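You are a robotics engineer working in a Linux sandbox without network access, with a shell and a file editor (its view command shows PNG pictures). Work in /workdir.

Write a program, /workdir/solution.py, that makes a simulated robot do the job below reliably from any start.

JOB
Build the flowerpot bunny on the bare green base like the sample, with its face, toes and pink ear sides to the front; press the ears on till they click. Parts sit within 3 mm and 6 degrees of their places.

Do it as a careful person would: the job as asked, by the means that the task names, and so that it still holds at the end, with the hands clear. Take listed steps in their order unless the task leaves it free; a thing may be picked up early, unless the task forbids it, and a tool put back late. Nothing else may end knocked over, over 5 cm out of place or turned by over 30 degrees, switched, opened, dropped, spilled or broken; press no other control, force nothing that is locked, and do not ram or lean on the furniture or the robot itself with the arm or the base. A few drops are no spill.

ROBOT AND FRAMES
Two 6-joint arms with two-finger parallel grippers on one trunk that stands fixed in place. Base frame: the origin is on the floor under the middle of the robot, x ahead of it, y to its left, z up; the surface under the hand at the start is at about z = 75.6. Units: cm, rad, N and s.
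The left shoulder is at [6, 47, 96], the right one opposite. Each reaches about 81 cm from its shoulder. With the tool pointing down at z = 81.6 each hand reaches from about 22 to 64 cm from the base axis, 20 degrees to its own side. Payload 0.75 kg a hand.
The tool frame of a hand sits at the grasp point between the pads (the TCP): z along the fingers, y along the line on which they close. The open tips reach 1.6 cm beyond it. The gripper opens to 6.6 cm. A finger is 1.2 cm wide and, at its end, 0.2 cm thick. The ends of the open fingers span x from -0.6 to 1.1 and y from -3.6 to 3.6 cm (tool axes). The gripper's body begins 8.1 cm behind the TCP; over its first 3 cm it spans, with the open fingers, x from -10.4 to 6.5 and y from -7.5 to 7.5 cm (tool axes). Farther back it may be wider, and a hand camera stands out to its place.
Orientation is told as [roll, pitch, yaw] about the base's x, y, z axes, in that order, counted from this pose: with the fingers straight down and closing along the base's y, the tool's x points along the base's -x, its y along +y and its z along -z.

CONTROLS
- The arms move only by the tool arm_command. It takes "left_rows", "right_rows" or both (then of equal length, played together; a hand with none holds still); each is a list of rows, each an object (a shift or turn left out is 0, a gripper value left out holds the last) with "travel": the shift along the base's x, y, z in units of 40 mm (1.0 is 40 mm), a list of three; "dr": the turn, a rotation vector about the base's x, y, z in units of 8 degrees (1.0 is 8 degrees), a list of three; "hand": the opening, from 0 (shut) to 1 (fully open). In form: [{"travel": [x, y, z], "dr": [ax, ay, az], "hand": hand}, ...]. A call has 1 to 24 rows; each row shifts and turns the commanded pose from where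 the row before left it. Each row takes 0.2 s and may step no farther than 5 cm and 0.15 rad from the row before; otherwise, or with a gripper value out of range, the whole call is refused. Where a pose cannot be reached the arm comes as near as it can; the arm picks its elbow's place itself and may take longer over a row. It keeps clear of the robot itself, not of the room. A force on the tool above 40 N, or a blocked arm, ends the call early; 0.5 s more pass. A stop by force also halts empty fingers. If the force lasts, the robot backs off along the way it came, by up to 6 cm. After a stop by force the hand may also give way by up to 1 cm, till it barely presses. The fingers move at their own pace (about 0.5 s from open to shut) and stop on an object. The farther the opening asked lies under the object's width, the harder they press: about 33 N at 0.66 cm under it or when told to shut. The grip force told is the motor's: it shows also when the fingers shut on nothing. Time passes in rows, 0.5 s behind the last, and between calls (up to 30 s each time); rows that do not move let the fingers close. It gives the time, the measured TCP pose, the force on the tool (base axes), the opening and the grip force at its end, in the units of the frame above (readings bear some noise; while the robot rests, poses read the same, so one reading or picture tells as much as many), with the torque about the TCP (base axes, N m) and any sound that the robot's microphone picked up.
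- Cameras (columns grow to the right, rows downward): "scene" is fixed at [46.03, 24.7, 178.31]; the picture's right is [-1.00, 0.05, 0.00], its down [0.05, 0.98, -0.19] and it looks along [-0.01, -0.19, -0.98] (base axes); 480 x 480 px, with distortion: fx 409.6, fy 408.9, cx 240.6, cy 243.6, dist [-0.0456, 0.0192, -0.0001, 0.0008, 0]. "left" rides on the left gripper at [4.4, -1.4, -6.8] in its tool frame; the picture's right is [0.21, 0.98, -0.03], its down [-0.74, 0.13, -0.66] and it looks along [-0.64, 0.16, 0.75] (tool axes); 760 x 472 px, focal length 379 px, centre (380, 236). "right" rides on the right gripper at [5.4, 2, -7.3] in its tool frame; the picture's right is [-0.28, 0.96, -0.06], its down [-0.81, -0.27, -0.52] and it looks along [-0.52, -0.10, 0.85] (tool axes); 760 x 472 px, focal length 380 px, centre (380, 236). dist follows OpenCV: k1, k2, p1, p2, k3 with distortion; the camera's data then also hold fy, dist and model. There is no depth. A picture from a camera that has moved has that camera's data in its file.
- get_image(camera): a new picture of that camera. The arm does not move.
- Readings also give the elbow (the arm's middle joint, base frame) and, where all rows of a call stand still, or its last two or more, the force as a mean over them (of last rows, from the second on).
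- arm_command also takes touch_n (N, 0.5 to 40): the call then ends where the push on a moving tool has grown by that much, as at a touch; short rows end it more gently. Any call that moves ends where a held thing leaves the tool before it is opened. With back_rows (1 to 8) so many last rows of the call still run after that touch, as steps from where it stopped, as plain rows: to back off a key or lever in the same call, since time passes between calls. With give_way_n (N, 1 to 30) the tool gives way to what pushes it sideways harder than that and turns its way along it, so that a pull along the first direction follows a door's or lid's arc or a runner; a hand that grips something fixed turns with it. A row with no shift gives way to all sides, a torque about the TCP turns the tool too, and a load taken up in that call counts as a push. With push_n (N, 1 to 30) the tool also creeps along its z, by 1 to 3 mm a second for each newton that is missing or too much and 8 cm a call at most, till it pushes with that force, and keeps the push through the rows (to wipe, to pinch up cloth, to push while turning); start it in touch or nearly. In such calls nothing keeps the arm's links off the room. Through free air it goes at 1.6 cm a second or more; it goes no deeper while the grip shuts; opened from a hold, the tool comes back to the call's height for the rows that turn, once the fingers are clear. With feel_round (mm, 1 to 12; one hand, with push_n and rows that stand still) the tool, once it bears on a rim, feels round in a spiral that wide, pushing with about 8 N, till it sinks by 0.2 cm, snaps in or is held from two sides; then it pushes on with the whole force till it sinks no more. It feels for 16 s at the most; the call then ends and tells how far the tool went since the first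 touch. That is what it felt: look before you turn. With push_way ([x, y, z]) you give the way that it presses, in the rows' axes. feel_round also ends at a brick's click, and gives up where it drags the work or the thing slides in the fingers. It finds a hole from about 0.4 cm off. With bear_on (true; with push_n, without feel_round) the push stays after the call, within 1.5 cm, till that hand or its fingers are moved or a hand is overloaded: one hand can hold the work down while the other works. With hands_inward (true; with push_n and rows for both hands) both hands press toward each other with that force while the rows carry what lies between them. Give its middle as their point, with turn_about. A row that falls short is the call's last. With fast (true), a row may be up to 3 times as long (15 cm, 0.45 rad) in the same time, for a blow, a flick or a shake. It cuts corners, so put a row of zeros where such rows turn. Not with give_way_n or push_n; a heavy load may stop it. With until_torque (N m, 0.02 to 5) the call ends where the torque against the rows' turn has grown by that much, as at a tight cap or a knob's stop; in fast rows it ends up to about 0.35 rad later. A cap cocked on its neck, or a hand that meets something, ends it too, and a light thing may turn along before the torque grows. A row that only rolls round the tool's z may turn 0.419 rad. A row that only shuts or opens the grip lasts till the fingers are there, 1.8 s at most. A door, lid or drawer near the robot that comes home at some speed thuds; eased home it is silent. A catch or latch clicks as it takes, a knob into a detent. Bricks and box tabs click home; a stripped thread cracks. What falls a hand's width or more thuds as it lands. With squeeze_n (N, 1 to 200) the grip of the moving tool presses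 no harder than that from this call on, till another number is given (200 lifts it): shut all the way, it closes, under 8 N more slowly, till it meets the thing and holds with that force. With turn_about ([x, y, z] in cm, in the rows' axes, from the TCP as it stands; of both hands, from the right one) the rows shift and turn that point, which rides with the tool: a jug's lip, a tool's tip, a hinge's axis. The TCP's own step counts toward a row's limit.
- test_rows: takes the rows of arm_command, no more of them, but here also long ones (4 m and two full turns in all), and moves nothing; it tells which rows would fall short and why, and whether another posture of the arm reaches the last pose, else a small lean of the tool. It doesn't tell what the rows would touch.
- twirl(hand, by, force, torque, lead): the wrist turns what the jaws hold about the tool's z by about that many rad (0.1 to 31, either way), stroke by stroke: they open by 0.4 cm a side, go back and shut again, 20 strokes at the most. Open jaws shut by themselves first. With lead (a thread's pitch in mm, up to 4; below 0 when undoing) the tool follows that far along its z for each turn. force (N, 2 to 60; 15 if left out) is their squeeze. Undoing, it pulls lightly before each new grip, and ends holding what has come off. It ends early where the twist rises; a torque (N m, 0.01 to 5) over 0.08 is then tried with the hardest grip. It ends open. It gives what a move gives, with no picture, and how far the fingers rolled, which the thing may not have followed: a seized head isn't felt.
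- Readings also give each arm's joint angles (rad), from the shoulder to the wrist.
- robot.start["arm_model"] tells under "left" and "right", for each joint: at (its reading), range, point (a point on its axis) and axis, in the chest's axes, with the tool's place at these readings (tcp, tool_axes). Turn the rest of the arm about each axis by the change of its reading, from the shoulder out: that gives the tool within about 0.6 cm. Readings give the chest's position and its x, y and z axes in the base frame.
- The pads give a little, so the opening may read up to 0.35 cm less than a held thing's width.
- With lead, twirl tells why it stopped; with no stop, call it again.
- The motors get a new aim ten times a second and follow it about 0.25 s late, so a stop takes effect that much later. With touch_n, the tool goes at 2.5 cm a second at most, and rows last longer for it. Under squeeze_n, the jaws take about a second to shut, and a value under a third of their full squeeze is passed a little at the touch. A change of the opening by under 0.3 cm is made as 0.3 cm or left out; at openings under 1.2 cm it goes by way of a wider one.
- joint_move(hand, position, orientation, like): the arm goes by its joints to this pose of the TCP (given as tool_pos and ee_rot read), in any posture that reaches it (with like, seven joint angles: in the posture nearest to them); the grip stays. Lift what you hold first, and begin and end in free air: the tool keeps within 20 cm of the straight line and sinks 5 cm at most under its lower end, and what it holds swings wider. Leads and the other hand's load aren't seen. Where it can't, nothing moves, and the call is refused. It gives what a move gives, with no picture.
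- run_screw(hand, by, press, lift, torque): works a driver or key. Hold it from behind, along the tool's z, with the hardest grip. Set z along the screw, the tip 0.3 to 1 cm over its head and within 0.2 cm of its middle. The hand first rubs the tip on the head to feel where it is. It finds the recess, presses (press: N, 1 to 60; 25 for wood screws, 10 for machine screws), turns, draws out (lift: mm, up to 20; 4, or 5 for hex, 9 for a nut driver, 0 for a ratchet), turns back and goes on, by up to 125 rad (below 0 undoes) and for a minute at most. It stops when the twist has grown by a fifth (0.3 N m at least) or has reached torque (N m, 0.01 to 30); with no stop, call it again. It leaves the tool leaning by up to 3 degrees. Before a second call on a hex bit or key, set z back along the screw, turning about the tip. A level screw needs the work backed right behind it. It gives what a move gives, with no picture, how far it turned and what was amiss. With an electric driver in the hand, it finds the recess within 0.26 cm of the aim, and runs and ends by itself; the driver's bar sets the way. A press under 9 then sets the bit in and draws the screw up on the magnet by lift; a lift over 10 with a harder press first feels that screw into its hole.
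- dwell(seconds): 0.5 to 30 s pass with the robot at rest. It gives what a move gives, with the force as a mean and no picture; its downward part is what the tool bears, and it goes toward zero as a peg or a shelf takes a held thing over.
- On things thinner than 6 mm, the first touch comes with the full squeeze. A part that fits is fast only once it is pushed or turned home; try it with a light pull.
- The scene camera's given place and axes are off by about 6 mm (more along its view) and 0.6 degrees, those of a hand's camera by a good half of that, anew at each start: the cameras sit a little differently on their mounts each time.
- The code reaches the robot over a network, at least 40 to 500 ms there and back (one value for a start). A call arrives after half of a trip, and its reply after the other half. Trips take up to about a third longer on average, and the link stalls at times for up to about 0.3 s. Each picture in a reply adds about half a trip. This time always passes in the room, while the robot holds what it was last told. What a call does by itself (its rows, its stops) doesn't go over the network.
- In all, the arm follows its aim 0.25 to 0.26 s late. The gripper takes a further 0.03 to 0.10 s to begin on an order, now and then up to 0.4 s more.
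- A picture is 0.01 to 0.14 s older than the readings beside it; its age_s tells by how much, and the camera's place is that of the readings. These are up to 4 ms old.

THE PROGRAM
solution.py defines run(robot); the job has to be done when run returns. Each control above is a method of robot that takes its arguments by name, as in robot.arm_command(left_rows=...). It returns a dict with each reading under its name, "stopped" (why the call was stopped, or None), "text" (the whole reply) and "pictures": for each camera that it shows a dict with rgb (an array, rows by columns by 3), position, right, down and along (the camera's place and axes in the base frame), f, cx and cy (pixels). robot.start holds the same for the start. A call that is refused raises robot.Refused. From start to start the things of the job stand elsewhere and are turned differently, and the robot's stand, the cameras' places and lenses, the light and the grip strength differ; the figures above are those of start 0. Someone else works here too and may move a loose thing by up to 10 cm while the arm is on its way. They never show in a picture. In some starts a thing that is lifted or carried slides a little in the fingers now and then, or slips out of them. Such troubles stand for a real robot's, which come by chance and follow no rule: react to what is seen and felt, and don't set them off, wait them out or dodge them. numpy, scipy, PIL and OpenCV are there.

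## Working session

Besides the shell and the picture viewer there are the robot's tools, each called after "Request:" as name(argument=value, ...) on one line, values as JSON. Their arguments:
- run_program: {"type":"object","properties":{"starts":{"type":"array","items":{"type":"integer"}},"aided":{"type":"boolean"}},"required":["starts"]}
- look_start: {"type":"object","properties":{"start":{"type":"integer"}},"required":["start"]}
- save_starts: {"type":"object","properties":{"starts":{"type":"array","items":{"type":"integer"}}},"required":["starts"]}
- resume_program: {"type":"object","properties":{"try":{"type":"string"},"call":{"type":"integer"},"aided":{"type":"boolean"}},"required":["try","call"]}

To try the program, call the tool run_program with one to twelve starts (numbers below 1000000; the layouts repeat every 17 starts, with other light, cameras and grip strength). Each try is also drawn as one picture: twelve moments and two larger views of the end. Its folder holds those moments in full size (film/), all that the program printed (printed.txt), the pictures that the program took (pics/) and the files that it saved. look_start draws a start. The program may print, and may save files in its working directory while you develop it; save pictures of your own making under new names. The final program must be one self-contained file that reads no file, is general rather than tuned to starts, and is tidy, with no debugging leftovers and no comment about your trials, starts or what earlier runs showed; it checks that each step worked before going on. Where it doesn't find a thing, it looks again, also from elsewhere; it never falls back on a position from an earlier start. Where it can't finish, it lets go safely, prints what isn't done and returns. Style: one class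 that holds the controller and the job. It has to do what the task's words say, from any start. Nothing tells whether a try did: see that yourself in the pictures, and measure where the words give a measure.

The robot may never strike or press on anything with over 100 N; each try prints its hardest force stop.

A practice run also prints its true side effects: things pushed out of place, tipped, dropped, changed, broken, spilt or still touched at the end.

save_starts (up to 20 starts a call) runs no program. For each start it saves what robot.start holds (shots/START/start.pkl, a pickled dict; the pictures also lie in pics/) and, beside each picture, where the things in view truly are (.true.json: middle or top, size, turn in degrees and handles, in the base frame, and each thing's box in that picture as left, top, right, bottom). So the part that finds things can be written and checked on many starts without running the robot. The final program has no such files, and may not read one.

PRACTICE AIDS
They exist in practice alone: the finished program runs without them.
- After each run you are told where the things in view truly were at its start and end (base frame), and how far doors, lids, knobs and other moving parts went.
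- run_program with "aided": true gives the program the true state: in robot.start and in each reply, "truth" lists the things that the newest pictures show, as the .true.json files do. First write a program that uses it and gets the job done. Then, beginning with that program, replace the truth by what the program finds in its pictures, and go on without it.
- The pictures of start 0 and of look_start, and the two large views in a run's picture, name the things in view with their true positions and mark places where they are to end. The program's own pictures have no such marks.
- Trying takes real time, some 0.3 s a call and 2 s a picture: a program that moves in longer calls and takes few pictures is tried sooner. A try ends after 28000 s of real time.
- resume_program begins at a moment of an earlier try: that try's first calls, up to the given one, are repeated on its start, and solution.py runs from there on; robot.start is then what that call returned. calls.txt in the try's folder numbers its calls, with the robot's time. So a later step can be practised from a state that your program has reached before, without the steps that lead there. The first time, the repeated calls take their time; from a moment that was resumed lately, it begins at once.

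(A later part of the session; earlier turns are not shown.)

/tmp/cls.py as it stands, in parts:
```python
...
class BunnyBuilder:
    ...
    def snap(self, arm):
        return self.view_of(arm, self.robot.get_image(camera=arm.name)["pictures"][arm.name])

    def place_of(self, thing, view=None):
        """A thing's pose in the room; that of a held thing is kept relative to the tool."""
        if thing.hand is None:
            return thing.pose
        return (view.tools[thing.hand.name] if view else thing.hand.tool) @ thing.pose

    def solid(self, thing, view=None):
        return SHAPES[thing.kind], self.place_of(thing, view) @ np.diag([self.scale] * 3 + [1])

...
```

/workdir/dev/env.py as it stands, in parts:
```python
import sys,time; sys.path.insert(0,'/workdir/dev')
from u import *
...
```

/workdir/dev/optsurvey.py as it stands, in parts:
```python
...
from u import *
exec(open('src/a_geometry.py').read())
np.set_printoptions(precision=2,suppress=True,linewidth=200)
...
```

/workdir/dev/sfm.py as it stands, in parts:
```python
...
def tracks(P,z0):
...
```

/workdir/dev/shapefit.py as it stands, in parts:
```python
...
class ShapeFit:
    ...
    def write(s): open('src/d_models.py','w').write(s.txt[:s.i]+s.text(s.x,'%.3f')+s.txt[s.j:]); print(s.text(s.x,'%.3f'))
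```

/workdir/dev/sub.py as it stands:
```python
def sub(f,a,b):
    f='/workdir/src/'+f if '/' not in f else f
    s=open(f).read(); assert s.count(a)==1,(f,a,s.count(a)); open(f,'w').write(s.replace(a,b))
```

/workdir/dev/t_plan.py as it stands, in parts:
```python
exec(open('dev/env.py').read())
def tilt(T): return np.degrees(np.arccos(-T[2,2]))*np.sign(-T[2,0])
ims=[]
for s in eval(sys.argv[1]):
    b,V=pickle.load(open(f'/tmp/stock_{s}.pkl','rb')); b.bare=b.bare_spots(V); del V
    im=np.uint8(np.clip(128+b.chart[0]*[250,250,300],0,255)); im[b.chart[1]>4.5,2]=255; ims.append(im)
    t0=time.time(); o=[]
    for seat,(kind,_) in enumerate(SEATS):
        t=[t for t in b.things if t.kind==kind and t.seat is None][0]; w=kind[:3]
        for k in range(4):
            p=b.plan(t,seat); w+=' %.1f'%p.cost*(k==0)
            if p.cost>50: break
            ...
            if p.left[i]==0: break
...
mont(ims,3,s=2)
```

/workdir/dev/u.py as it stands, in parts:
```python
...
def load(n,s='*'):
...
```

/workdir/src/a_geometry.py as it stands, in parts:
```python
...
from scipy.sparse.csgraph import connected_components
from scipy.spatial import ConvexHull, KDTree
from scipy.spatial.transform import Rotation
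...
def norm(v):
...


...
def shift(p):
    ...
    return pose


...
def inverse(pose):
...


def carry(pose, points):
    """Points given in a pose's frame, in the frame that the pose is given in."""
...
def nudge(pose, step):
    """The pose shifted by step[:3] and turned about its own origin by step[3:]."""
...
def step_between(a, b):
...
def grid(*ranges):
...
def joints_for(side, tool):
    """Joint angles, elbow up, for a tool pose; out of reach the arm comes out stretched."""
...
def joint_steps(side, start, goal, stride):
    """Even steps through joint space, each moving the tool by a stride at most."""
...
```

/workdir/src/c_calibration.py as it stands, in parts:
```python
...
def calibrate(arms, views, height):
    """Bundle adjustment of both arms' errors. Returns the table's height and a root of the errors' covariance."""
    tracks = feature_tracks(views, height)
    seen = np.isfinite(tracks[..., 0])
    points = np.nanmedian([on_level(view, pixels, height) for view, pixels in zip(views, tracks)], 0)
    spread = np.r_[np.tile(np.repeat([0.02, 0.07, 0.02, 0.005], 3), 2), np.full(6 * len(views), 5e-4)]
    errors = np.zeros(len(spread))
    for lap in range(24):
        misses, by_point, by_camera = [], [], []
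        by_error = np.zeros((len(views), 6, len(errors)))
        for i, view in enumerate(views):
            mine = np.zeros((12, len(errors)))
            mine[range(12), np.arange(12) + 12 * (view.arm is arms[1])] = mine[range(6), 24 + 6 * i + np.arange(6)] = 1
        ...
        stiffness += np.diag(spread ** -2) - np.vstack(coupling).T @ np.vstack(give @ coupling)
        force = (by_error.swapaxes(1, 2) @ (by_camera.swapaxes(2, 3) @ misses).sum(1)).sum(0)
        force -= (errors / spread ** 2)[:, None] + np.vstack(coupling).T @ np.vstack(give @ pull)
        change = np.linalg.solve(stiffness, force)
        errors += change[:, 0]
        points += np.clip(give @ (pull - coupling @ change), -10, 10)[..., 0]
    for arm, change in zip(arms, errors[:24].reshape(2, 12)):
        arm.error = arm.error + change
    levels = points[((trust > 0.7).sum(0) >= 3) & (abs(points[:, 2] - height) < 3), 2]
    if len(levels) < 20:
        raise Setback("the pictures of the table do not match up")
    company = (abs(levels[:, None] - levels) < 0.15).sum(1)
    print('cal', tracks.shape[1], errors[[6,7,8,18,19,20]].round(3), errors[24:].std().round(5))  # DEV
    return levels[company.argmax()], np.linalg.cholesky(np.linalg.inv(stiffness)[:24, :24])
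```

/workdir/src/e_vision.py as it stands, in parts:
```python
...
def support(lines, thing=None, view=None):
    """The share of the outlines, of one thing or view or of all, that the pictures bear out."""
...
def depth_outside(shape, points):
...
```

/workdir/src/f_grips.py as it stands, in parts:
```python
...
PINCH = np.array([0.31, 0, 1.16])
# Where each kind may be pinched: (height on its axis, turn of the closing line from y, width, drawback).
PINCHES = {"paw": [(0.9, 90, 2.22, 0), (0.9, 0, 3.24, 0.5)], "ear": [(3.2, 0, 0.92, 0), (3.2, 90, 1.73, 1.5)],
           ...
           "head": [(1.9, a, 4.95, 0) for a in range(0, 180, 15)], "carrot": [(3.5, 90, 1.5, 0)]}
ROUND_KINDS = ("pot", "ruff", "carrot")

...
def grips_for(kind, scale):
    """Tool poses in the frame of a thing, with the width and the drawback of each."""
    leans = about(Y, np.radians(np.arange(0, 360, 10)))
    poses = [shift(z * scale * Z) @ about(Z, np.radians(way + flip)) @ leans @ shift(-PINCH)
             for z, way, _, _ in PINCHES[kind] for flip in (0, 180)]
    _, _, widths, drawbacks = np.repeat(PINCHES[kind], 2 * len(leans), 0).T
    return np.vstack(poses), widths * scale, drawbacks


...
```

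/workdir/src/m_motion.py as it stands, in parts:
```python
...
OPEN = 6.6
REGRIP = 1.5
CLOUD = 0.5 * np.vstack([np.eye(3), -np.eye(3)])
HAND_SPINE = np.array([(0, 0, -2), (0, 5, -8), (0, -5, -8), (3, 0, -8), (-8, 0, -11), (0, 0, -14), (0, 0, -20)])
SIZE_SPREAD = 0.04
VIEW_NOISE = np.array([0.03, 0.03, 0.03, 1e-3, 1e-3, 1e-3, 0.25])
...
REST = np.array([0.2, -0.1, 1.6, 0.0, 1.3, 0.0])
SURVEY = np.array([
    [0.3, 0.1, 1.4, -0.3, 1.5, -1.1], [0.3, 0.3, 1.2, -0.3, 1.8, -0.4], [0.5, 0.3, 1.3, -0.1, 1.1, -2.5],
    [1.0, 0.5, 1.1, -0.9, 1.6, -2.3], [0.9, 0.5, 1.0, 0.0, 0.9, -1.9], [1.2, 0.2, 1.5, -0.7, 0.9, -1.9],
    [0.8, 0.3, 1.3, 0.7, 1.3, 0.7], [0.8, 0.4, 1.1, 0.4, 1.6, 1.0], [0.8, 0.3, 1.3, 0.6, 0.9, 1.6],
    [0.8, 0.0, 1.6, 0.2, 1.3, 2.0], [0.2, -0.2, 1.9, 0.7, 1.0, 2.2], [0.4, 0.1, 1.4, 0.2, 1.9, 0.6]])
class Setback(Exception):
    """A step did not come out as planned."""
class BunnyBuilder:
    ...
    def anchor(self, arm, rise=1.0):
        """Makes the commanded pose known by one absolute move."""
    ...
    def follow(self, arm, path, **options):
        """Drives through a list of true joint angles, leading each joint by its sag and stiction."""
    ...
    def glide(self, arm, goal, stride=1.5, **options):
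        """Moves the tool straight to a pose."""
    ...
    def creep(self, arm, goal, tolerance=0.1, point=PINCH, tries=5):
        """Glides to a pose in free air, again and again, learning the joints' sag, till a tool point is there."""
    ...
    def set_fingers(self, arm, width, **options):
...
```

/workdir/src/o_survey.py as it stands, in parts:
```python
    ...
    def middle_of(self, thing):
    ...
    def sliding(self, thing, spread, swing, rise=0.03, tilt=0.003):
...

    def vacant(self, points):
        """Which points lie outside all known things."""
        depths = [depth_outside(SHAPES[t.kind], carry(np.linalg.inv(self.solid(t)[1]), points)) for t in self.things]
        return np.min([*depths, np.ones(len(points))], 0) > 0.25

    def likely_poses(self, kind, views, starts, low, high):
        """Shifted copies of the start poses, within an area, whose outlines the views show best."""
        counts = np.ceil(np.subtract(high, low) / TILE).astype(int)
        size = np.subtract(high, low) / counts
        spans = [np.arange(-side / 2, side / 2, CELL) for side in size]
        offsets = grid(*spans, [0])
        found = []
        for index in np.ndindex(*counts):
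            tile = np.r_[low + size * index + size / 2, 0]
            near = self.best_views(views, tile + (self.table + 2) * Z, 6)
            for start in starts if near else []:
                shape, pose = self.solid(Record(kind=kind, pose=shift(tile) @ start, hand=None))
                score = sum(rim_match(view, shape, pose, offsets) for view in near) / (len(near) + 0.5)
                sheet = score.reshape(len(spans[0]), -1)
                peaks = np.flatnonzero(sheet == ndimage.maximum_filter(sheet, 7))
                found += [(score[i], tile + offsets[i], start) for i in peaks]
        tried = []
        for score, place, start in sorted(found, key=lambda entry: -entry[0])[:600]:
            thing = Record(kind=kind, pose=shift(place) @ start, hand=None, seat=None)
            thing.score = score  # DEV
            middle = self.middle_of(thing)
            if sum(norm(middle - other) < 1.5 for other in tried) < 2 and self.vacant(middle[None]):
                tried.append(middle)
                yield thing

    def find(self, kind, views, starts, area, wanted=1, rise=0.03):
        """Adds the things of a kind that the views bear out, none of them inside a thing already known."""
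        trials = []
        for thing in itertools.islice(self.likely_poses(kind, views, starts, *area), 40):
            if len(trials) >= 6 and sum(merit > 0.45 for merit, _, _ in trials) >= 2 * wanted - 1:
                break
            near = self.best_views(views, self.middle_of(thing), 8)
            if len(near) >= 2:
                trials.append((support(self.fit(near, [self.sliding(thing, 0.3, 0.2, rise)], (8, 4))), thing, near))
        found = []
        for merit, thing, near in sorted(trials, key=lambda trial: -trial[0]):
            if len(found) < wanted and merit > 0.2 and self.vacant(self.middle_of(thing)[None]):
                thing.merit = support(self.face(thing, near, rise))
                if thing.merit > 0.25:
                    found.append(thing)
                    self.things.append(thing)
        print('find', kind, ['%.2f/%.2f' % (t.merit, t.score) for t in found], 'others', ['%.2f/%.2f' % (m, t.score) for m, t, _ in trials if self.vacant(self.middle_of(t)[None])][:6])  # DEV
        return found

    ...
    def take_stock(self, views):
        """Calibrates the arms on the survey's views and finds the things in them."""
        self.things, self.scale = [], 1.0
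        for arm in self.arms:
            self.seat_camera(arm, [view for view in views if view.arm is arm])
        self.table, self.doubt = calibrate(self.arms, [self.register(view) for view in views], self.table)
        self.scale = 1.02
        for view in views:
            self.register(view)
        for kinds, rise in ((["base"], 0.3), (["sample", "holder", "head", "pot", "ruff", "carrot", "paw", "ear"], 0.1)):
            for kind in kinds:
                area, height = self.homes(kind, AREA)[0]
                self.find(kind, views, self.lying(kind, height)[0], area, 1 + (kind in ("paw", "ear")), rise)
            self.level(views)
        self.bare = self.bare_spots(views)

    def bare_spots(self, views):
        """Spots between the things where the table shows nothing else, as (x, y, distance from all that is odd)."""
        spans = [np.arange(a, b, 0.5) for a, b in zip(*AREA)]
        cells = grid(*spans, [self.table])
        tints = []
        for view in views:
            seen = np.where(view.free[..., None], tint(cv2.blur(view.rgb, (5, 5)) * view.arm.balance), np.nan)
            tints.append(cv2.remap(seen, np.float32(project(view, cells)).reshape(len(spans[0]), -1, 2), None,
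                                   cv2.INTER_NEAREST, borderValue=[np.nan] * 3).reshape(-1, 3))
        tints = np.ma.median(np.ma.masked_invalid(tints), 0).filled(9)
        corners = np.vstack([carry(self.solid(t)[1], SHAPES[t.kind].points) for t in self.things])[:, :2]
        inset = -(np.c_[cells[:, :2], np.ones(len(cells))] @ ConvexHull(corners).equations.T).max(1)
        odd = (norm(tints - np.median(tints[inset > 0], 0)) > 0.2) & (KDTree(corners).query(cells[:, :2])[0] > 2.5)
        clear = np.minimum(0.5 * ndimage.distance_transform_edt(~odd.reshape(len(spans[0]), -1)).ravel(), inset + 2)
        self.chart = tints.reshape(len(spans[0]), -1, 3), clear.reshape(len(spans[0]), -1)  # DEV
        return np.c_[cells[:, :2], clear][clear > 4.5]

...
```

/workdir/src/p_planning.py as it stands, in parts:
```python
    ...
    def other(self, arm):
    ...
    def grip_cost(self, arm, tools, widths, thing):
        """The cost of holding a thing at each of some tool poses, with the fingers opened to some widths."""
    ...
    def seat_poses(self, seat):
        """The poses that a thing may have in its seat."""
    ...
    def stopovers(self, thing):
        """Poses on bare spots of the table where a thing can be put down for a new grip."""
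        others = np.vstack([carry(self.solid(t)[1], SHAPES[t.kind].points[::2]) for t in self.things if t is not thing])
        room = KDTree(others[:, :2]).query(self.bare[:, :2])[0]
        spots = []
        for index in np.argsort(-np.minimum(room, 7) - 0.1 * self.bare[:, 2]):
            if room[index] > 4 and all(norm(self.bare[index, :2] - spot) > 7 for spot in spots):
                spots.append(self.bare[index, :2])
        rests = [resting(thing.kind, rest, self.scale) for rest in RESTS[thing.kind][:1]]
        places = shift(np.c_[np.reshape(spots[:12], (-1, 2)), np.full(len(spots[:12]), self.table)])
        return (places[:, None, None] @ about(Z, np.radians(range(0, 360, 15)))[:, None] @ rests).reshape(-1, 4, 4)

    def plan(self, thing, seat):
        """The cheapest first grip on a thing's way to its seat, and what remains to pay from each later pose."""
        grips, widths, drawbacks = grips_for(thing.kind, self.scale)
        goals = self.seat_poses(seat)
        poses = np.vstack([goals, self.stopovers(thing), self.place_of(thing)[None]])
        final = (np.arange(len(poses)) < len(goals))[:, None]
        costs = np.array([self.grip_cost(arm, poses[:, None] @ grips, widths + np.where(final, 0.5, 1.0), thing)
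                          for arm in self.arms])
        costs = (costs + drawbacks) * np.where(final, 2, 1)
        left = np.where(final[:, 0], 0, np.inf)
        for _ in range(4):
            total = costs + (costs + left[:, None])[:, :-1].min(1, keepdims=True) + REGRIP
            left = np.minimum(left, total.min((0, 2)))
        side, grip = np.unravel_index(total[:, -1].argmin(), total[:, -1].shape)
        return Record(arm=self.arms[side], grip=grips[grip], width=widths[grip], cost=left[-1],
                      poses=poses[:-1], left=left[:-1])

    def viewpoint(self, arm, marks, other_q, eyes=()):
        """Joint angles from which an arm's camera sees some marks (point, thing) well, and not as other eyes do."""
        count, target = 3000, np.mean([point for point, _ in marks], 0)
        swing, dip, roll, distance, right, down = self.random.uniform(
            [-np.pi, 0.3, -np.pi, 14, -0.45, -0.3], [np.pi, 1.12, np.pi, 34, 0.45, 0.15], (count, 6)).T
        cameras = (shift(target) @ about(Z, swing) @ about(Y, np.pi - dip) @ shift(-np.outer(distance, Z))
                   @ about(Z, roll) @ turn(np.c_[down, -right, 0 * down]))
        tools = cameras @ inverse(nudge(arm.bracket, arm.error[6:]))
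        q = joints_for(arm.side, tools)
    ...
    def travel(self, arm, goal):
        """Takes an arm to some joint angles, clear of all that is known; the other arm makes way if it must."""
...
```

View /workdir/v/a.png

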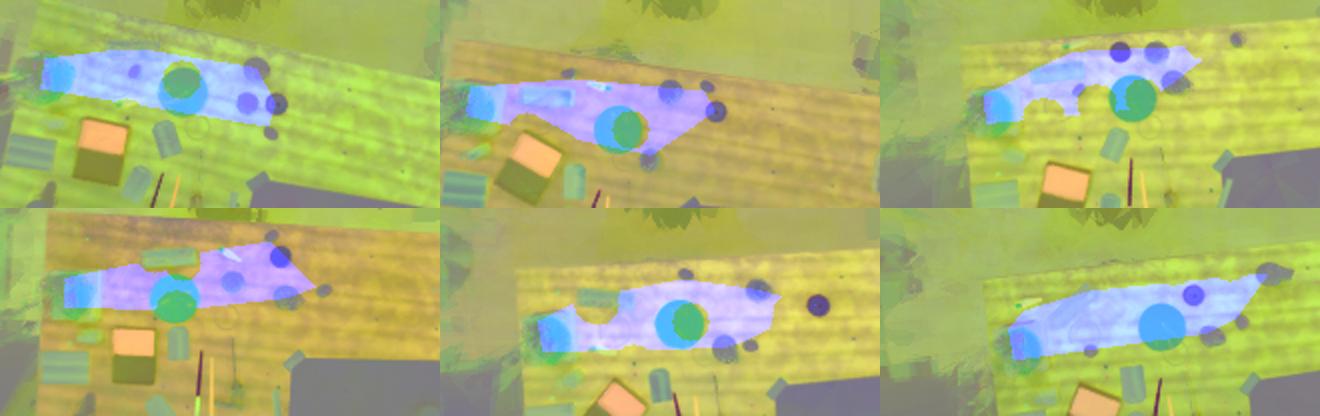

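```bash
cd /workdir && python3 - <<'E'
import sys; sys.path.insert(0,'/workdir/dev')
from sub import sub
def between(f,a,b,new):
    f='/workdir/src/'+f; s=open(f).read(); i=s.index(a); j=s.index(b,i) if b else len(s); open(f,'w').write(s[:i]+new+s[j:])
open('dev/sub.py','a').write('''def between(f,a,b,new):
    f='/workdir/src/'+f; s=open(f).read(); i=s.index(a); j=s.index(b,i) if b else len(s); open(f,'w').write(s[:i]+new+s[j:])
''')
between('f_grips.py','# Where each kind may be pinched','ROUND_KINDS','''# Where each kind may be pinched: (y, z, turn of the closing line from y in degrees, width, drawback).
PINCHES = {"paw": [(0, 0.9, 90, 2.22, 0), (0, 0.9, 0, 3.24, 0.3)], "ear": [(0, 3.2, 0, 0.92, 0), (0, 3.2, 90, 1.73, 1.5)],
           "carrot": [(0.1, 3.5, 90, 1.5, 0), (0.2, 0.8, 90, 0.72, 1.5)],
           **{kind: [(0, z, way, width, 0) for way in range(0, 180, 15)]
              for kind, z, width in (("pot", 3.0, 4.6), ("ruff", 0.82, 4.8), ("head", 1.9, 4.95))}}
''')
sub('f_grips.py','shift(z * scale * Z)','shift([0, y * scale, z * scale])')
sub('f_grips.py','for z, way, _, _ in','for y, z, way, _, _ in')
sub('f_grips.py','_, _, widths, drawbacks =','*_, widths, drawbacks =')
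between('p_planning.py','        others = np.vstack','        spots = []','''        room = self.room_at(np.c_[self.bare[:, :2], np.full(len(self.bare), self.table + 0.7)], thing)
''')
between('p_planning.py','        goals = self.seat_poses','    def viewpoint','''        goals = self.seat_poses(seat)
        poses = np.vstack([goals, self.stopovers(thing)])
        final = (np.arange(len(poses)) < len(goals))[:, None]
        costs = np.array([self.grip_cost(arm, poses[:, None] @ grips, widths + np.where(final, 0.5, 1.0), thing)
                          for arm in self.arms])
        costs = (costs + drawbacks) * np.where(final, 2, 1)
        left = np.where(final[:, 0], 0, np.inf)
        for _ in range(4):
            onward = (costs + left[:, None]).min(1, keepdims=True)
            left = np.minimum(left, (costs + onward).min((0, 2)) + REGRIP)
        # A hand that stands a little aside or askew pushes a slim thing into line as it shuts.
        aside, askew = grid([0, -0.3, 0.3], [0, -0.25, 0.25, -0.5, 0.5] if thing.kind in ("carrot", "ear") else [0]).T
        pinches = self.place_of(thing) @ grips @ shift(PINCH + np.outer(aside, Y))[:, None]
        tools = nudge(pinches, np.outer(askew, np.eye(6)[5])[:, None]) @ shift(-PINCH)
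        total = [self.grip_cost(arm, tools, widths + 1.0, thing) for arm in self.arms] + onward + drawbacks
        total += (2 * abs(aside) + 8 * abs(askew))[:, None]
        side, tweak, grip = np.unravel_index(total.argmin(), total.shape)
        return Record(thing=thing, arm=self.arms[side], tool=tools[tweak, grip], grip=grips[grip], width=widths[grip],
                      cost=total.min(), poses=poses, left=left)

''')
between('o_survey.py','    def vacant','    def likely_poses','''    def room_at(self, points, ignored=None):
        """How far points lie outside the known things."""
        depths = [depth_outside(SHAPES[t.kind], carry(np.linalg.inv(self.solid(t)[1]), points))
                  for t in self.things if t is not ignored]
        return np.min([*depths, np.full(points.shape[:-1], 99)], 0)

''')
s=open('src/o_survey.py').read()
s=s.replace('self.vacant(middle[None])','self.room_at(middle) > 0.25').replace('self.vacant(self.middle_of(thing)[None])','self.room_at(self.middle_of(thing)) > 0.25').replace('self.vacant(self.middle_of(t)[None])','self.room_at(self.middle_of(t)) > .25')
open('src/o_survey.py','w').write(s)
between('o_survey.py','        corners = np.vstack([carry(self.solid(t)','        self.chart','''        corners = np.vstack([self.tabletop, *[carry(self.solid(t)[1], SHAPES[t.kind].points)[:, :2] for t in self.things]])
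        inset = -(np.c_[cells[:, :2], np.ones(len(cells))] @ ConvexHull(corners).equations.T).max(1)
        open_table = self.room_at(cells) > 2.5
        odd = open_table & (norm(tints - np.median(tints[open_table & (inset > 0)], 0)) > 0.17)
        clear = np.minimum(0.5 * ndimage.distance_transform_edt(~odd.reshape(len(spans[0]), -1)).ravel(), inset + 1)
''')
sub('o_survey.py','self.table, self.doubt = calibrate','self.table, self.tabletop, self.doubt = calibrate')
sub('c_calibration.py','''    """Bundle adjustment of both arms' errors. Returns the table's height and a root of the errors' covariance."""''','''    """Bundle adjustment of both arms' errors.

    Returns the table's height, some points that surely lie on it and a square root of the errors' covariance.
    """''')
between('c_calibration.py','    levels = points[',None,'''    points = points[((trust > 0.7).sum(0) >= 3) & (abs(points[:, 2] - height) < 3)]
    company = abs(points[:, 2:] - points[:, 2]) < 0.15
    if company.sum(1).max(initial=0) < 20:
        raise Setback("the pictures of the table do not match up")
    top = points[company[company.sum(1).argmax()]]
    print('cal', tracks.shape[1], errors[[6,7,8,18,19,20]].round(3), errors[24:].std().round(5))  # DEV
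    return (top[:, 2].mean(), np.delete(top[:, :2], ConvexHull(top[:, :2]).vertices, 0),
            np.linalg.cholesky(np.linalg.inv(stiffness)[:24, :24]))
''')
sub('a_geometry.py',', KDTree','')
sub('m_motion.py','REGRIP = 1.5','''REGRIP = 1.5
# How far above its seat a part passes the top of its peg, and how far above it the two begin to fit closely.
ENTRIES = {"paw": (0.72, 0.72), "carrot": (1.04, 1.04), "pot": (7.77, 3.2), "ruff": (2.76, 2.76), "head": (1.95, 1.95),
           "ear": (0.75, 0.75)}''')
E
cat > src/r_job.py <<'E'

    # ------------------------------------------------------------ the job

    def seat_pose(self, seat):
        pose = self.things[0].pose @ shift(np.multiply(SEATS[seat][1], self.scale))
        for head in self.things:
            if SEATS[seat][0] == "ear" and head.kind == "head" and head.seat is not None:
                pose[:3, 3] = carry(head.pose, (SEATS[seat][1] - SEATS[head.seat][1]) * self.scale)
        return pose

    def look_around(self):
        views = []
        for arm in self.arms:
            self.follow(arm, list(joint_steps(arm.side, arm.q, REST, 3.5)))
        for arm in self.arms:
            for q in [*SURVEY, REST]:
                self.follow(arm, [*joint_steps(arm.side, arm.q, q, 3.5), q])
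                views.append(self.snap(arm))
        return views

    def confirm(self, thing, views, spread=0.3):
        """Sharpens the pose of a loose thing, which has to be about where it is thought to be."""
        lines = self.fit(views, [self.sliding(thing, spread, 0.05 * (thing.kind != "pot"), 0.05, 0.01)], (14, 5, 3))
        self.show('confirm', lines, thing)  # DEV
        if support(lines) < 0.25:
            raise Setback(f"the {thing.kind} is not where it was")

    def in_hand(self, arm, doubt=1.0):
        return [arm.load], arm.tool @ shift(PINCH), doubt * np.array([0.15, 0.06, 0.15, 0.03, 0.07, 0.03])

    def on_base(self, seat, doubt=1.0):
        """The moves that the base can make with all that is on it, and the play of each part in its seat."""
        built = [t for t in self.things if t.seat is not None]
        whole = [self.things[0], *built], self.seat_pose(seat), doubt * np.array([0.2, 0.2, 0.1, 0.003, 0.003, 0.02])
        return [whole] + [self.sliding(t, 0.03, 0.04 * (t.kind != "pot"), 0.03, 0.01) for t in built]

    def pick(self, plan):
        arm, thing = plan.arm, plan.thing
        approach = inverse(thing.pose) @ plan.tool
        top = carry(self.solid(thing)[1], SHAPES[thing.kind].points)[:, 2].max()
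        clear = top - carry(plan.tool, PINCH)[2] + 1.2
        self.travel(arm, joints_for(arm.side, shift((clear + 2.5) * Z) @ plan.tool))
        self.confirm(thing, [self.snap(arm)])
        self.creep(arm, shift(clear * Z) @ thing.pose @ approach, 0.15)
        self.confirm(thing, [self.snap(arm)], 0.1)
        self.set_fingers(arm, plan.width + 1.0)
        self.creep(arm, shift(0.5 * Z) @ thing.pose @ approach, 0.1)
        self.glide(arm, thing.pose @ approach)
        print('  at', (arm.tool - thing.pose @ approach)[:3, 3].round(2))  # DEV
        self.set_fingers(arm, 0, squeeze_n=40 if thing.kind == "ear" else 20)
        print('  width', arm.width, plan.width)  # DEV
        if abs(arm.width - plan.width) > 0.55:
            raise Setback(f"the grip on the {thing.kind} missed")
        slip = carry(inverse(arm.tool) @ thing.pose @ approach, PINCH) - PINCH
        thing.pose, thing.hand, thing.seat, arm.load = shift(slip * [1, 0, 1]) @ inverse(plan.grip), arm, None, thing
        self.glide(arm, shift(4 * Z) @ arm.tool)
        lines = self.fit([self.snap(arm)], [self.in_hand(arm)], (16, 6, 3))
        self.show('held', lines, thing)  # DEV

    def release(self, arm, rise):
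        thing = arm.load
        thing.pose, thing.hand, arm.load = self.place_of(thing), None, None
        self.set_fingers(arm, arm.width + 0.7)
        self.glide(arm, shift(rise * Z) @ arm.tool)
        self.set_fingers(arm, OPEN)

    def put_down(self, arm, pose):
        tool = pose @ inverse(arm.load.pose)
        self.travel(arm, joints_for(arm.side, shift(3.5 * Z) @ tool))
        self.creep(arm, shift(0.7 * Z) @ tool, 0.15)
        self.glide(arm, shift(-0.15 * Z) @ tool, 0.5)
        print('  at', (arm.tool - tool)[:3, 3].round(2))  # DEV
        self.release(arm, 6)

    def insert(self, arm, seat, pose):
        thing, watcher = arm.load, self.other(arm)
        spin = inverse(self.seat_pose(seat)) @ pose
        clear, entry = np.multiply(ENTRIES[thing.kind], self.scale)

        def over(height):
            return shift(height * Z) @ self.seat_pose(seat) @ spin @ inverse(thing.pose)

        def mouth():
            return carry(thing.pose, (clear - entry) * Z)

        def offset():
            return carry(arm.tool, mouth()) - carry(over(0), mouth())

        def sight(doubt):
            before = offset()  # DEV
            lines = self.fit([self.snap(a) for a in (arm, watcher)], [self.in_hand(arm, doubt), *self.on_base(seat, doubt)], (12, 5, 3, 3))
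            self.show('sight', lines, thing)  # DEV
            print('  offset', before.round(2), offset().round(2))  # DEV

        peg = carry(self.seat_pose(seat), clear * Z)
        host = min((t for t in self.things if t.hand is None),
                   key=lambda t: depth_outside(SHAPES[t.kind], carry(inverse(t.pose), peg) / self.scale))
        stage = over(clear + 1.5)
        marks = [(peg, host), (carry(stage @ thing.pose, 0.5 * Z), thing)]
        stances = joints_for(arm.side, np.array([stage, over(0), over(clear + 5)]))
        self.travel(watcher, self.viewpoint(watcher, marks, stances, [(stage @ arm.bracket)[:3, 3]]))
        lines = self.fit([self.snap(watcher)], self.on_base(seat), (12, 4))
        self.show('base', lines, self.things[0])  # DEV
        if support(lines) < 0.25:
            raise Setback("the base is not where it was")
        self.travel(arm, joints_for(arm.side, over(clear + 4)))
        self.creep(arm, over(clear + 1.5), 0.2)
        sight(1.0)
        self.creep(arm, over(entry + 0.5), 0.1, mouth())
        sight(0.5)
        for attempt in range(4):
            self.creep(arm, over(entry + 0.3), 0.04, mouth(), 7)
            self.glide(arm, over(entry - 0.55), 0.3)
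            print('  down', (offset() - entry * Z).round(2), self.reply[arm.name + '_contact_force'])  # DEV
            if offset()[2] < entry - 0.3:
                break
            sight(0.5)  # DEV
            self.creep(arm, over(entry + 0.5), 0.1, mouth())
            sight(0.5)
        else:
            raise Setback(f"the {thing.kind} does not go on")
        self.glide(arm, over(-0.2), 0.5)
        print('  home', offset().round(2), self.reply[arm.name + '_contact_force'])  # DEV
        if thing.kind == "ear":
            raise SystemExit  # DEV
        self.release(arm, clear + 5 if thing.kind != "pot" else 8)
        thing.seat = seat
        lines = self.fit([self.snap(a) for a in (arm, watcher)], [self.sliding(thing, 0.1, 0.05, 0.2, 0.02), *self.on_base(seat)], (10, 4, 3))
        self.show('seated', lines, thing)  # DEV
        print('  SEATED', thing.kind, step_between(self.seat_pose(seat) @ spin, thing.pose).round(3))  # DEV

    def fill(self, seat):
        for _ in range(5):
            self.checkpoint()  # DEV
            loose = [t for t in self.things if t.kind == SEATS[seat][0] and t.seat is None]
            plan = min((self.plan(thing, seat) for thing in loose), key=lambda plan: plan.cost)
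            print('PLAN', seat, plan.thing.kind, plan.arm.name, round(plan.cost, 2))  # DEV
            if plan.cost > 50:
                raise Setback(f"no grip gets the {plan.thing.kind} to its seat")
            self.pick(plan)
            final = plan.left == 0
            costs = self.grip_cost(plan.arm, plan.poses @ inverse(plan.thing.pose),
                                   plan.width + np.where(final, 0.5, 1.0), plan.thing)
            best = np.argmin(costs * np.where(final, 2, 1) + plan.left)
            if final[best]:
                return self.insert(plan.arm, seat, plan.poses[best])
            self.put_down(plan.arm, plan.poses[best])

    def work(self):
        if not self.things:
            for arm in self.arms:
                self.anchor(arm, 3.0)
            self.take_stock(self.look_around())
        for seat in range(len(SEATS)):
            if all(t.seat != seat for t in self.things):
                self.fill(seat)


def run(robot):
    BunnyBuilder(robot).work()
E
cat > dev/wrap.py <<'E'


# ---- dev wrapper
import pickle as _pk, time as _tm, traceback as _tb
np.set_printoptions(suppress=True, linewidth=200, legacy='1.25')
class _Log:
    def __init__(s,r): s._r=r; s.start=r.start; s.Refused=r.Refused; s.log=[('start',{},r.start)]; s.base=0
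    def __getattr__(s,n):
        def f(**kw):
            r=getattr(s._r,n)(**kw); c={k:v for k,v in r.items() if k!='pictures'}
            c['pictures']={k:{a:b for a,b in p.items() if a!='rgb'} for k,p in (r.get('pictures') or {}).items()}
            s.log.append((n,kw,c))
            for k,v in r.items():
                if 'sound' in k or 'hear' in k: print('  SOUND',k,v)
            return r
        return f
_fits=[]
def _n(b): return b.robot.base+len(b.robot.log)-1
def _state(b): return _pk.dumps({k:v for k,v in vars(b).items() if k not in('robot','chart','reply','views','total')})
_fit=BunnyBuilder.fit; _snap=BunnyBuilder.snap
def _snap2(b,arm):
    v=_snap(b,arm); v.call=len(b.robot.log)-1; return v
def _fit2(b,views,moves,*a,**k):
    b._before={id(t):t.pose for g,_,_ in moves for t in g}; _fit2.last=(views,moves,a); return _fit(b,views,moves,*a,**k)
def _show(b,tag,lines,thing):
    views,moves,a=_fit2.last; d=step_between(b._before[id(thing)],thing.pose)
    print(' ',_n(b),tag,thing.kind,'support',[round(support(lines,thing,i),2) for i in range(len(views))],'all %.2f'%support(lines),'moved',d[:3].round(2),np.degrees(d[3:]).round(1))
    st={k:v for k,v in vars(b).items() if k not in('robot','chart','reply','views','total','bare')}
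    _fits.append((_n(b),tag,_pk.dumps((st,thing,[Record(call=v.call,arm=v.arm,stances=v.stances) for v in views],moves,a,[(t,b._before[id(t)]) for g,_,_ in moves for t in g]))))
def _checkpoint(b):
    print('CHECKPOINT',_n(b),'t',b.reply.get('time')); open('ck_%d.pkl'%_n(b),'wb').write(_state(b))
BunnyBuilder.fit=_fit2; BunnyBuilder.show=_show; BunnyBuilder.checkpoint=_checkpoint; BunnyBuilder.snap=_snap2
def run(robot):
    r=_Log(robot); t=_tm.time()
    try:
        if _RESUME:
            import base64,zlib
            b=object.__new__(BunnyBuilder); vars(b).update(_pk.loads(zlib.decompress(base64.b64decode(_RESUME[1])))); b.robot=r; r.base=_RESUME[0]; b.reply=r.start
        else: b=BunnyBuilder(r)
        b.work()
    except (Exception,SystemExit): print(_tb.format_exc()[-700:])
    finally: _pk.dump(r.log,open('log.pkl','wb')); _pk.dump(_fits,open('fits.pkl','wb')); print('wall %.0f cpu %.0f'%(_tm.time()-t,_tm.process_time()))
_out=open('out.txt','w'); _print=print
def print(*a):
    _print(*a,file=_out,flush=True)
    if str(a[0])[:1] not in ' ' and not str(a[0]).startswith(('find','CHECK','PLAN','jaws','cal')): _print(*a)
E
cat > dev/mk.py <<'E'
# python3 dev/mk.py [run start call] : builds the logging version into solution.py
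import sys,glob,base64,zlib,os
s=''.join(open(f).read() for f in sorted(glob.glob('/workdir/src/*.py')))+open('/workdir/dev/wrap.py').read()
r=None
if len(sys.argv)>3:
    n,st,c=map(int,sys.argv[1:4]); r=(c,base64.b64encode(zlib.compress(open(glob.glob('/workdir/runs/%03d_start%d'%(n,st)+'/ck_%d.pkl'%c)[0],'rb').read())).decode())
s+='_RESUME=%r\n'%(r,)
if os.environ.get('EXTRA'): s+=open(os.environ['EXTRA']).read()
compile(s,'s','exec'); open('/workdir/solution.py','w').write(s)
E
sed -i 's/b.bare=b.bare_spots(V)/b.tabletop=getattr(b,"tabletop",np.zeros((0,2))); b.bare=b.bare_spots(V)/' dev/t_plan.py
OMP_NUM_THREADS=1 python3 dev/t_plan.py "[4,13,103]"; python3 dev/mk.py
```

```text
4 t9 paw 0.5 R20>20 | paw 6.0 R-30>-30 L-40>-40 | car 7.8 R-15>-15 R-25>60 | pot 2.8 R40>40 | ruf 2.9 L40>40 R30>30 | hea 1.9 L20>20 R30>30 | ear 0.2 R19>20y | ear 0.4 R29>30y
13 t9 paw 3.9 L-40>-40 | paw 1.3 L30>30 | car 10.3 R46>45 L-35>51 | pot 0.3 L30>31 | ruf 2.8 R50>51 | hea 0.5 L30>31 | ear 3.0 R39>40y L-40>-40y | ear 2.8 R49>50y L-40>-40y
103 t11 paw 1.1 L-30>-31 | paw 1.8 L40>40 | car 8.0 R-24>-25 R-5>-5 R45>-41 | pot 0.7 L-40>-40 | ruf 0.7 L-40>-40 | hea 0.6 L-40>-40 | ear 2.9 R10>10y R60>60y | ear 1.9 R60>60y
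```

Request:
run_program(starts=[104,105,110], aided=true)

```text
start 104: the program ran to its end; ended at 148 s after 75 calls; force stops 0; side effects: pb paw1 is still touched; picture: runs/016_start104/film.png
truly, at the start (base frame, cm): green plaster base middle [47.4, 1.7, 81.1], turned -108.0 degrees; wooden bunny paw middle [45.3, 14.2, 77.2], turned -131.0 degrees; wooden bunny paw middle [33.2, -6.7, 77.2], turned 171.0 degrees; flowered clay pot middle [44.9, 22.4, 79.0], turned 62.0 degrees; blue pleated ruff middle [37.8, 10.3, 76.9], turned -15.0 degrees; wooden bunny head middle [54.9, 17.2, 78.8], turned 139.0 degrees; wooden carrot ornament middle [47.4, -9.8, 77.1], turned 172.0 degrees; wooden bunny ear middle [41.9, -8.7, 80.8], turned -3.0 degrees; wooden bunny ear middle [38.8, -14.4, 80.8], turned 91.0 degrees; sample flowerpot bunny middle [42.4, -28.6, 86.0], turned -103.0 degrees; drying peg holder middle [39.4, -13.1, 77.6], turned -113.0 degrees; wooden gift tag middle [61.2, -1.3, 76.6], turned -45.0 degrees; ink pad middle [54.1, -13.1, 77.3], turned -103.0 degrees; rubber stamp middle [53.2, -27.5, 77.8], turned -92.0 degrees
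truly, at the end (base frame, cm): green plaster base middle [47.4, 1.7, 81.1], turned -108.0 degrees; wooden bunny paw middle [45.3, 14.2, 77.2], turned -131.0 degrees; wooden bunny paw middle [45.2, 39.3, 109.1], turned 79.0 degrees; flowered clay pot middle [44.9, 22.4, 79.0], turned 62.0 degrees; blue pleated ruff middle [37.8, 10.3, 76.9], turned -15.0 degrees; wooden bunny head middle [54.9, 17.2, 78.8], turned 139.0 degrees; wooden carrot ornament middle [47.4, -9.8, 77.1], turned 172.0 degrees; wooden bunny ear middle [41.9, -8.7, 80.8], turned -3.0 degrees; wooden bunny ear middle [38.8, -14.4, 80.8], turned 91.0 degrees; drying peg holder middle [39.4, -13.1, 77.6], turned -113.0 degrees; sample flowerpot bunny middle [42.4, -28.6, 86.0], turned -103.0 degrees; ink pad middle [54.1, -13.1, 77.3], turned -103.0 degrees; rubber stamp middle [53.2, -27.5, 77.8], turned -92.0 degrees; ink pad lid middle [61.3, -14.7, 76.7], turned to 180.0 degrees (shut 0.0, open 180.0); wooden gift tag middle [61.2, -1.3, 76.6], turned -45.0 degrees; wooden plaque middle [63.4, -31.5, 76.8], turned -140.0 degrees
truly, parts that move: soap pump plunger slides from 0 (shut) to 12 (open) mm: -0 at the start, -0 to -0 on the way, -0 at the end; ink pad lid turns from 0 (shut) to 180 (open) degrees: 180 at the start, 180 to 180 on the way, 180 at the end
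lf.travel(watcher, self.viewpoint(watcher, marks, stances, [(stage @ arm.bracket)[:3, 3]]))
    ~~~~~~~~~~~^^^^^^^^^^^^^^^^^^^^^^^^^^^^^^^^^^^^^^^^^^^^^^^^^^^^^^^^^^^^^^^^^^^^^^^^^^^^^^^^^^
  File "solution.py", line 1110, in travel
    self.follow(arm, [*np.vstack([joint_steps(arm.side, a, b, 2.5) for a, b in zip(corners, corners[1:])]), goal])
    ~~~~~~~~~~~^^^^^^^^^^^^^^^^^^^^^^^^^^^^^^^^^^^^^^^^^^^^^^^^^^^^^^^^^^^^^^^^^^^^^^^^^^^^^^^^^^^^^^^^^^^^^^^^^^^
  File "solution.py", line 700, in follow
    raise Setback(f"the {arm.name} arm was held up: {trouble}")
<run_path>.Setback: the right arm was held up: row 21 (row 21: the arm would meet the robot's body; short by 0.4 cm and 0.017 rad)

wall 182 cpu 47

start 105: the program ran to its end; ended at 614 s after 451 calls; force stops 0; side effects: pb ear1 is still touched; picture: runs/016_start105/film.png
truly, at the start (base frame, cm): green plaster base middle [46.1, -5.3, 81.4], turned -79.0 degrees; wooden bunny paw middle [41.8, -16.6, 77.3], turned 36.0 degrees; wooden bunny paw middle [58.1, 21.1, 77.3], turned -42.0 degrees; flowered clay pot middle [42.7, 13.3, 79.2], turned -62.0 degrees; blue pleated ruff middle [45.9, 23.8, 77.1], turned -148.0 degrees; wooden bunny head middle [52.7, 4.6, 79.0], turned -47.0 degrees; wooden carrot ornament middle [49.8, -17.0, 77.3], turned -88.0 degrees; wooden bunny ear middle [35.0, -8.6, 81.1], turned 45.0 degrees; wooden bunny ear middle [35.0, -16.9, 81.1], turned -64.0 degrees; drying peg holder middle [35.1, -14.3, 77.8], turned -97.0 degrees; sample flowerpot bunny middle [45.8, -36.5, 86.4], turned -94.0 degrees; wooden gift tag middle [60.8, -11.8, 76.8], turned -2.0 degrees; ink pad middle [60.4, -21.9, 77.4], turned -85.0 degrees; rubber stamp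 middle [56.3, -33.3, 77.8], turned -93.0 degrees; ink pad lid middle [67.6, -21.2, 76.9], turned to 180.0 degrees (shut 0.0, open 180.0); small paintbrush middle [69.2, -9.2, 77.0], turned -3.0 degrees
truly, at the end (base frame, cm): green plaster base middle [46.1, -5.1, 81.4], turned -81.0 degrees; wooden bunny paw middle [42.8, -7.3, 78.9], turned -81.0 degrees; wooden bunny paw middle [42.3, -4.2, 78.9], turned -80.0 degrees; flowered clay pot middle [47.2, -4.9, 80.8], turned -154.0 degrees; blue pleated ruff middle [47.3, -4.9, 83.8], turned 96.0 degrees; wooden bunny head middle [47.3, -4.9, 86.6], turned -84.0 degrees; wooden carrot ornament middle [46.0, -9.6, 80.3], turned 175.0 degrees; wooden bunny ear middle [35.0, -8.6, 81.1], turned 45.0 degrees; wooden bunny ear middle [47.5, -6.3, 91.9], turned -78.0 degrees; wooden gift tag middle [60.8, -11.8, 76.8], turned -2.0 degrees; drying peg holder middle [35.1, -14.3, 77.8], turned -97.0 degrees; soap pump middle [66.9, 2.0, 78.1], turned 85.0 degrees; small paintbrush middle [69.2, -9.2, 77.0], turned -3.0 degrees; ink pad middle [60.4, -21.9, 77.4], turned -85.0 degrees; soap pump plunger middle [76.1, 1.1, 78.1], slid to -0.0 (shut 0.0, open 1.2); wide paintbrush middle [74.8, -4.4, 77.0], turned -4.0 degrees
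truly, parts that move: ink pad lid turns from 0 (shut) to 180 (open) degrees: 180 at the start, 180 to 180 on the way, 180 at the end; soap pump plunger slides from 0 (shut) to 12 (open) mm: -0 at the start, -0 to -0 on the way, -0 at the end
Traceback (most recent call last):
  File "solution.py", line 1310, in run
    b.work()
    ~~~~~~^^
  File "solution.py", line 1266, in work
    self.fill(seat)
    ~~~~~~~~~^^^^^^
  File "solution.py", line 1256, in fill
    return self.insert(plan.arm, seat, plan.poses[best])
           ~~~~~~~~~~~^^^^^^^^^^^^^^^^^^^^^^^^^^^^^^^^^^
  File "solution.py", line 1235, in insert
    raise SystemExit  # DEV
    ^^^^^^^^^^^^^^^^
SystemExit

wall 693 cpu 77

start 110: the program ran to its end; ended at 193 s after 132 calls; force stops 0; side effects: pb paw0 is still touched; picture: runs/016_start110/film.png
truly, at the start (base frame, cm): green plaster base middle [46.2, 5.1, 80.9], turned -87.0 degrees; wooden bunny paw middle [32.0, 30.6, 76.9], turned -70.0 degrees; wooden bunny paw middle [44.4, -8.0, 76.9], turned -129.0 degrees; flowered clay pot middle [42.4, 15.1, 78.7], turned -13.0 degrees; blue pleated ruff middle [35.0, 2.1, 76.7], turned -52.0 degrees; wooden bunny head middle [35.0, 10.4, 78.5], turned 127.0 degrees; wooden carrot ornament middle [33.1, -8.8, 76.9], turned 13.0 degrees; wooden bunny ear middle [38.3, -9.5, 80.6], turned -16.0 degrees; wooden bunny ear middle [39.0, -13.9, 80.6], turned -123.0 degrees; drying peg holder middle [39.9, -13.2, 77.3], turned -82.0 degrees; wooden gift tag middle [57.8, 0.9, 76.4], turned -24.0 degrees; sample flowerpot bunny middle [49.4, -28.3, 85.7], turned -85.0 degrees; soap pump middle [64.7, 13.4, 77.7], turned 97.0 degrees
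truly, at the end (base frame, cm): green plaster base middle [46.2, 5.1, 80.9], turned -87.0 degrees; wooden bunny paw middle [42.8, 3.3, 79.7], turned -86.0 degrees; wooden bunny paw middle [44.4, -8.0, 76.9], turned -129.0 degrees; flowered clay pot middle [42.4, 15.1, 78.7], turned -13.0 degrees; blue pleated ruff middle [35.0, 2.1, 76.7], turned -52.0 degrees; wooden bunny head middle [35.0, 10.4, 78.5], turned 127.0 degrees; wooden carrot ornament middle [33.1, -8.8, 76.9], turned 13.0 degrees; wooden bunny ear middle [38.3, -9.5, 80.6], turned -16.0 degrees; wooden bunny ear middle [39.0, -13.9, 80.6], turned -123.0 degrees; drying peg holder middle [39.9, -13.2, 77.3], turned -82.0 degrees; wooden gift tag middle [57.8, 0.9, 76.4], turned -24.0 degrees; rubber stamp middle [59.8, -23.4, 77.6], turned -119.0 degrees; sample flowerpot bunny middle [49.4, -28.3, 85.7], turned -85.0 degrees; ink pad middle [66.6, -11.2, 77.0], turned -103.0 degrees; ink pad lid middle [73.9, -12.8, 76.5], turned to 180.0 degrees (shut 0.0, open 180.0); small paintbrush middle [70.0, 4.6, 76.6], turned -2.0 degrees
truly, parts that move: soap pump plunger slides from 0 (shut) to 12 (open) mm: -0 at the start, -0 to -0 on the way, -0 at the end; ink pad lid turns from 0 (shut) to 180 (open) degrees: 180 at the start, 180 to 180 on the way, 180 at the end
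Traceback (most recent call last):
  File "solution.py", line 1310, in run
    b.work()
    ~~~~~~^^
  File "solution.py", line 1266, in work
    self.fill(seat)
    ~~~~~~~~~^^^^^^
  File "solution.py", line 1256, in fill
    return self.insert(plan.arm, seat, plan.poses[best])
           ~~~~~~~~~~~^^^^^^^^^^^^^^^^^^^^^^^^^^^^^^^^^^
  File "solution.py", line 1231, in insert
    raise Setback(f"the {thing.kind} does not go on")
<run_path>.Setback: the paw does not go on

wall 239 cpu 51
```

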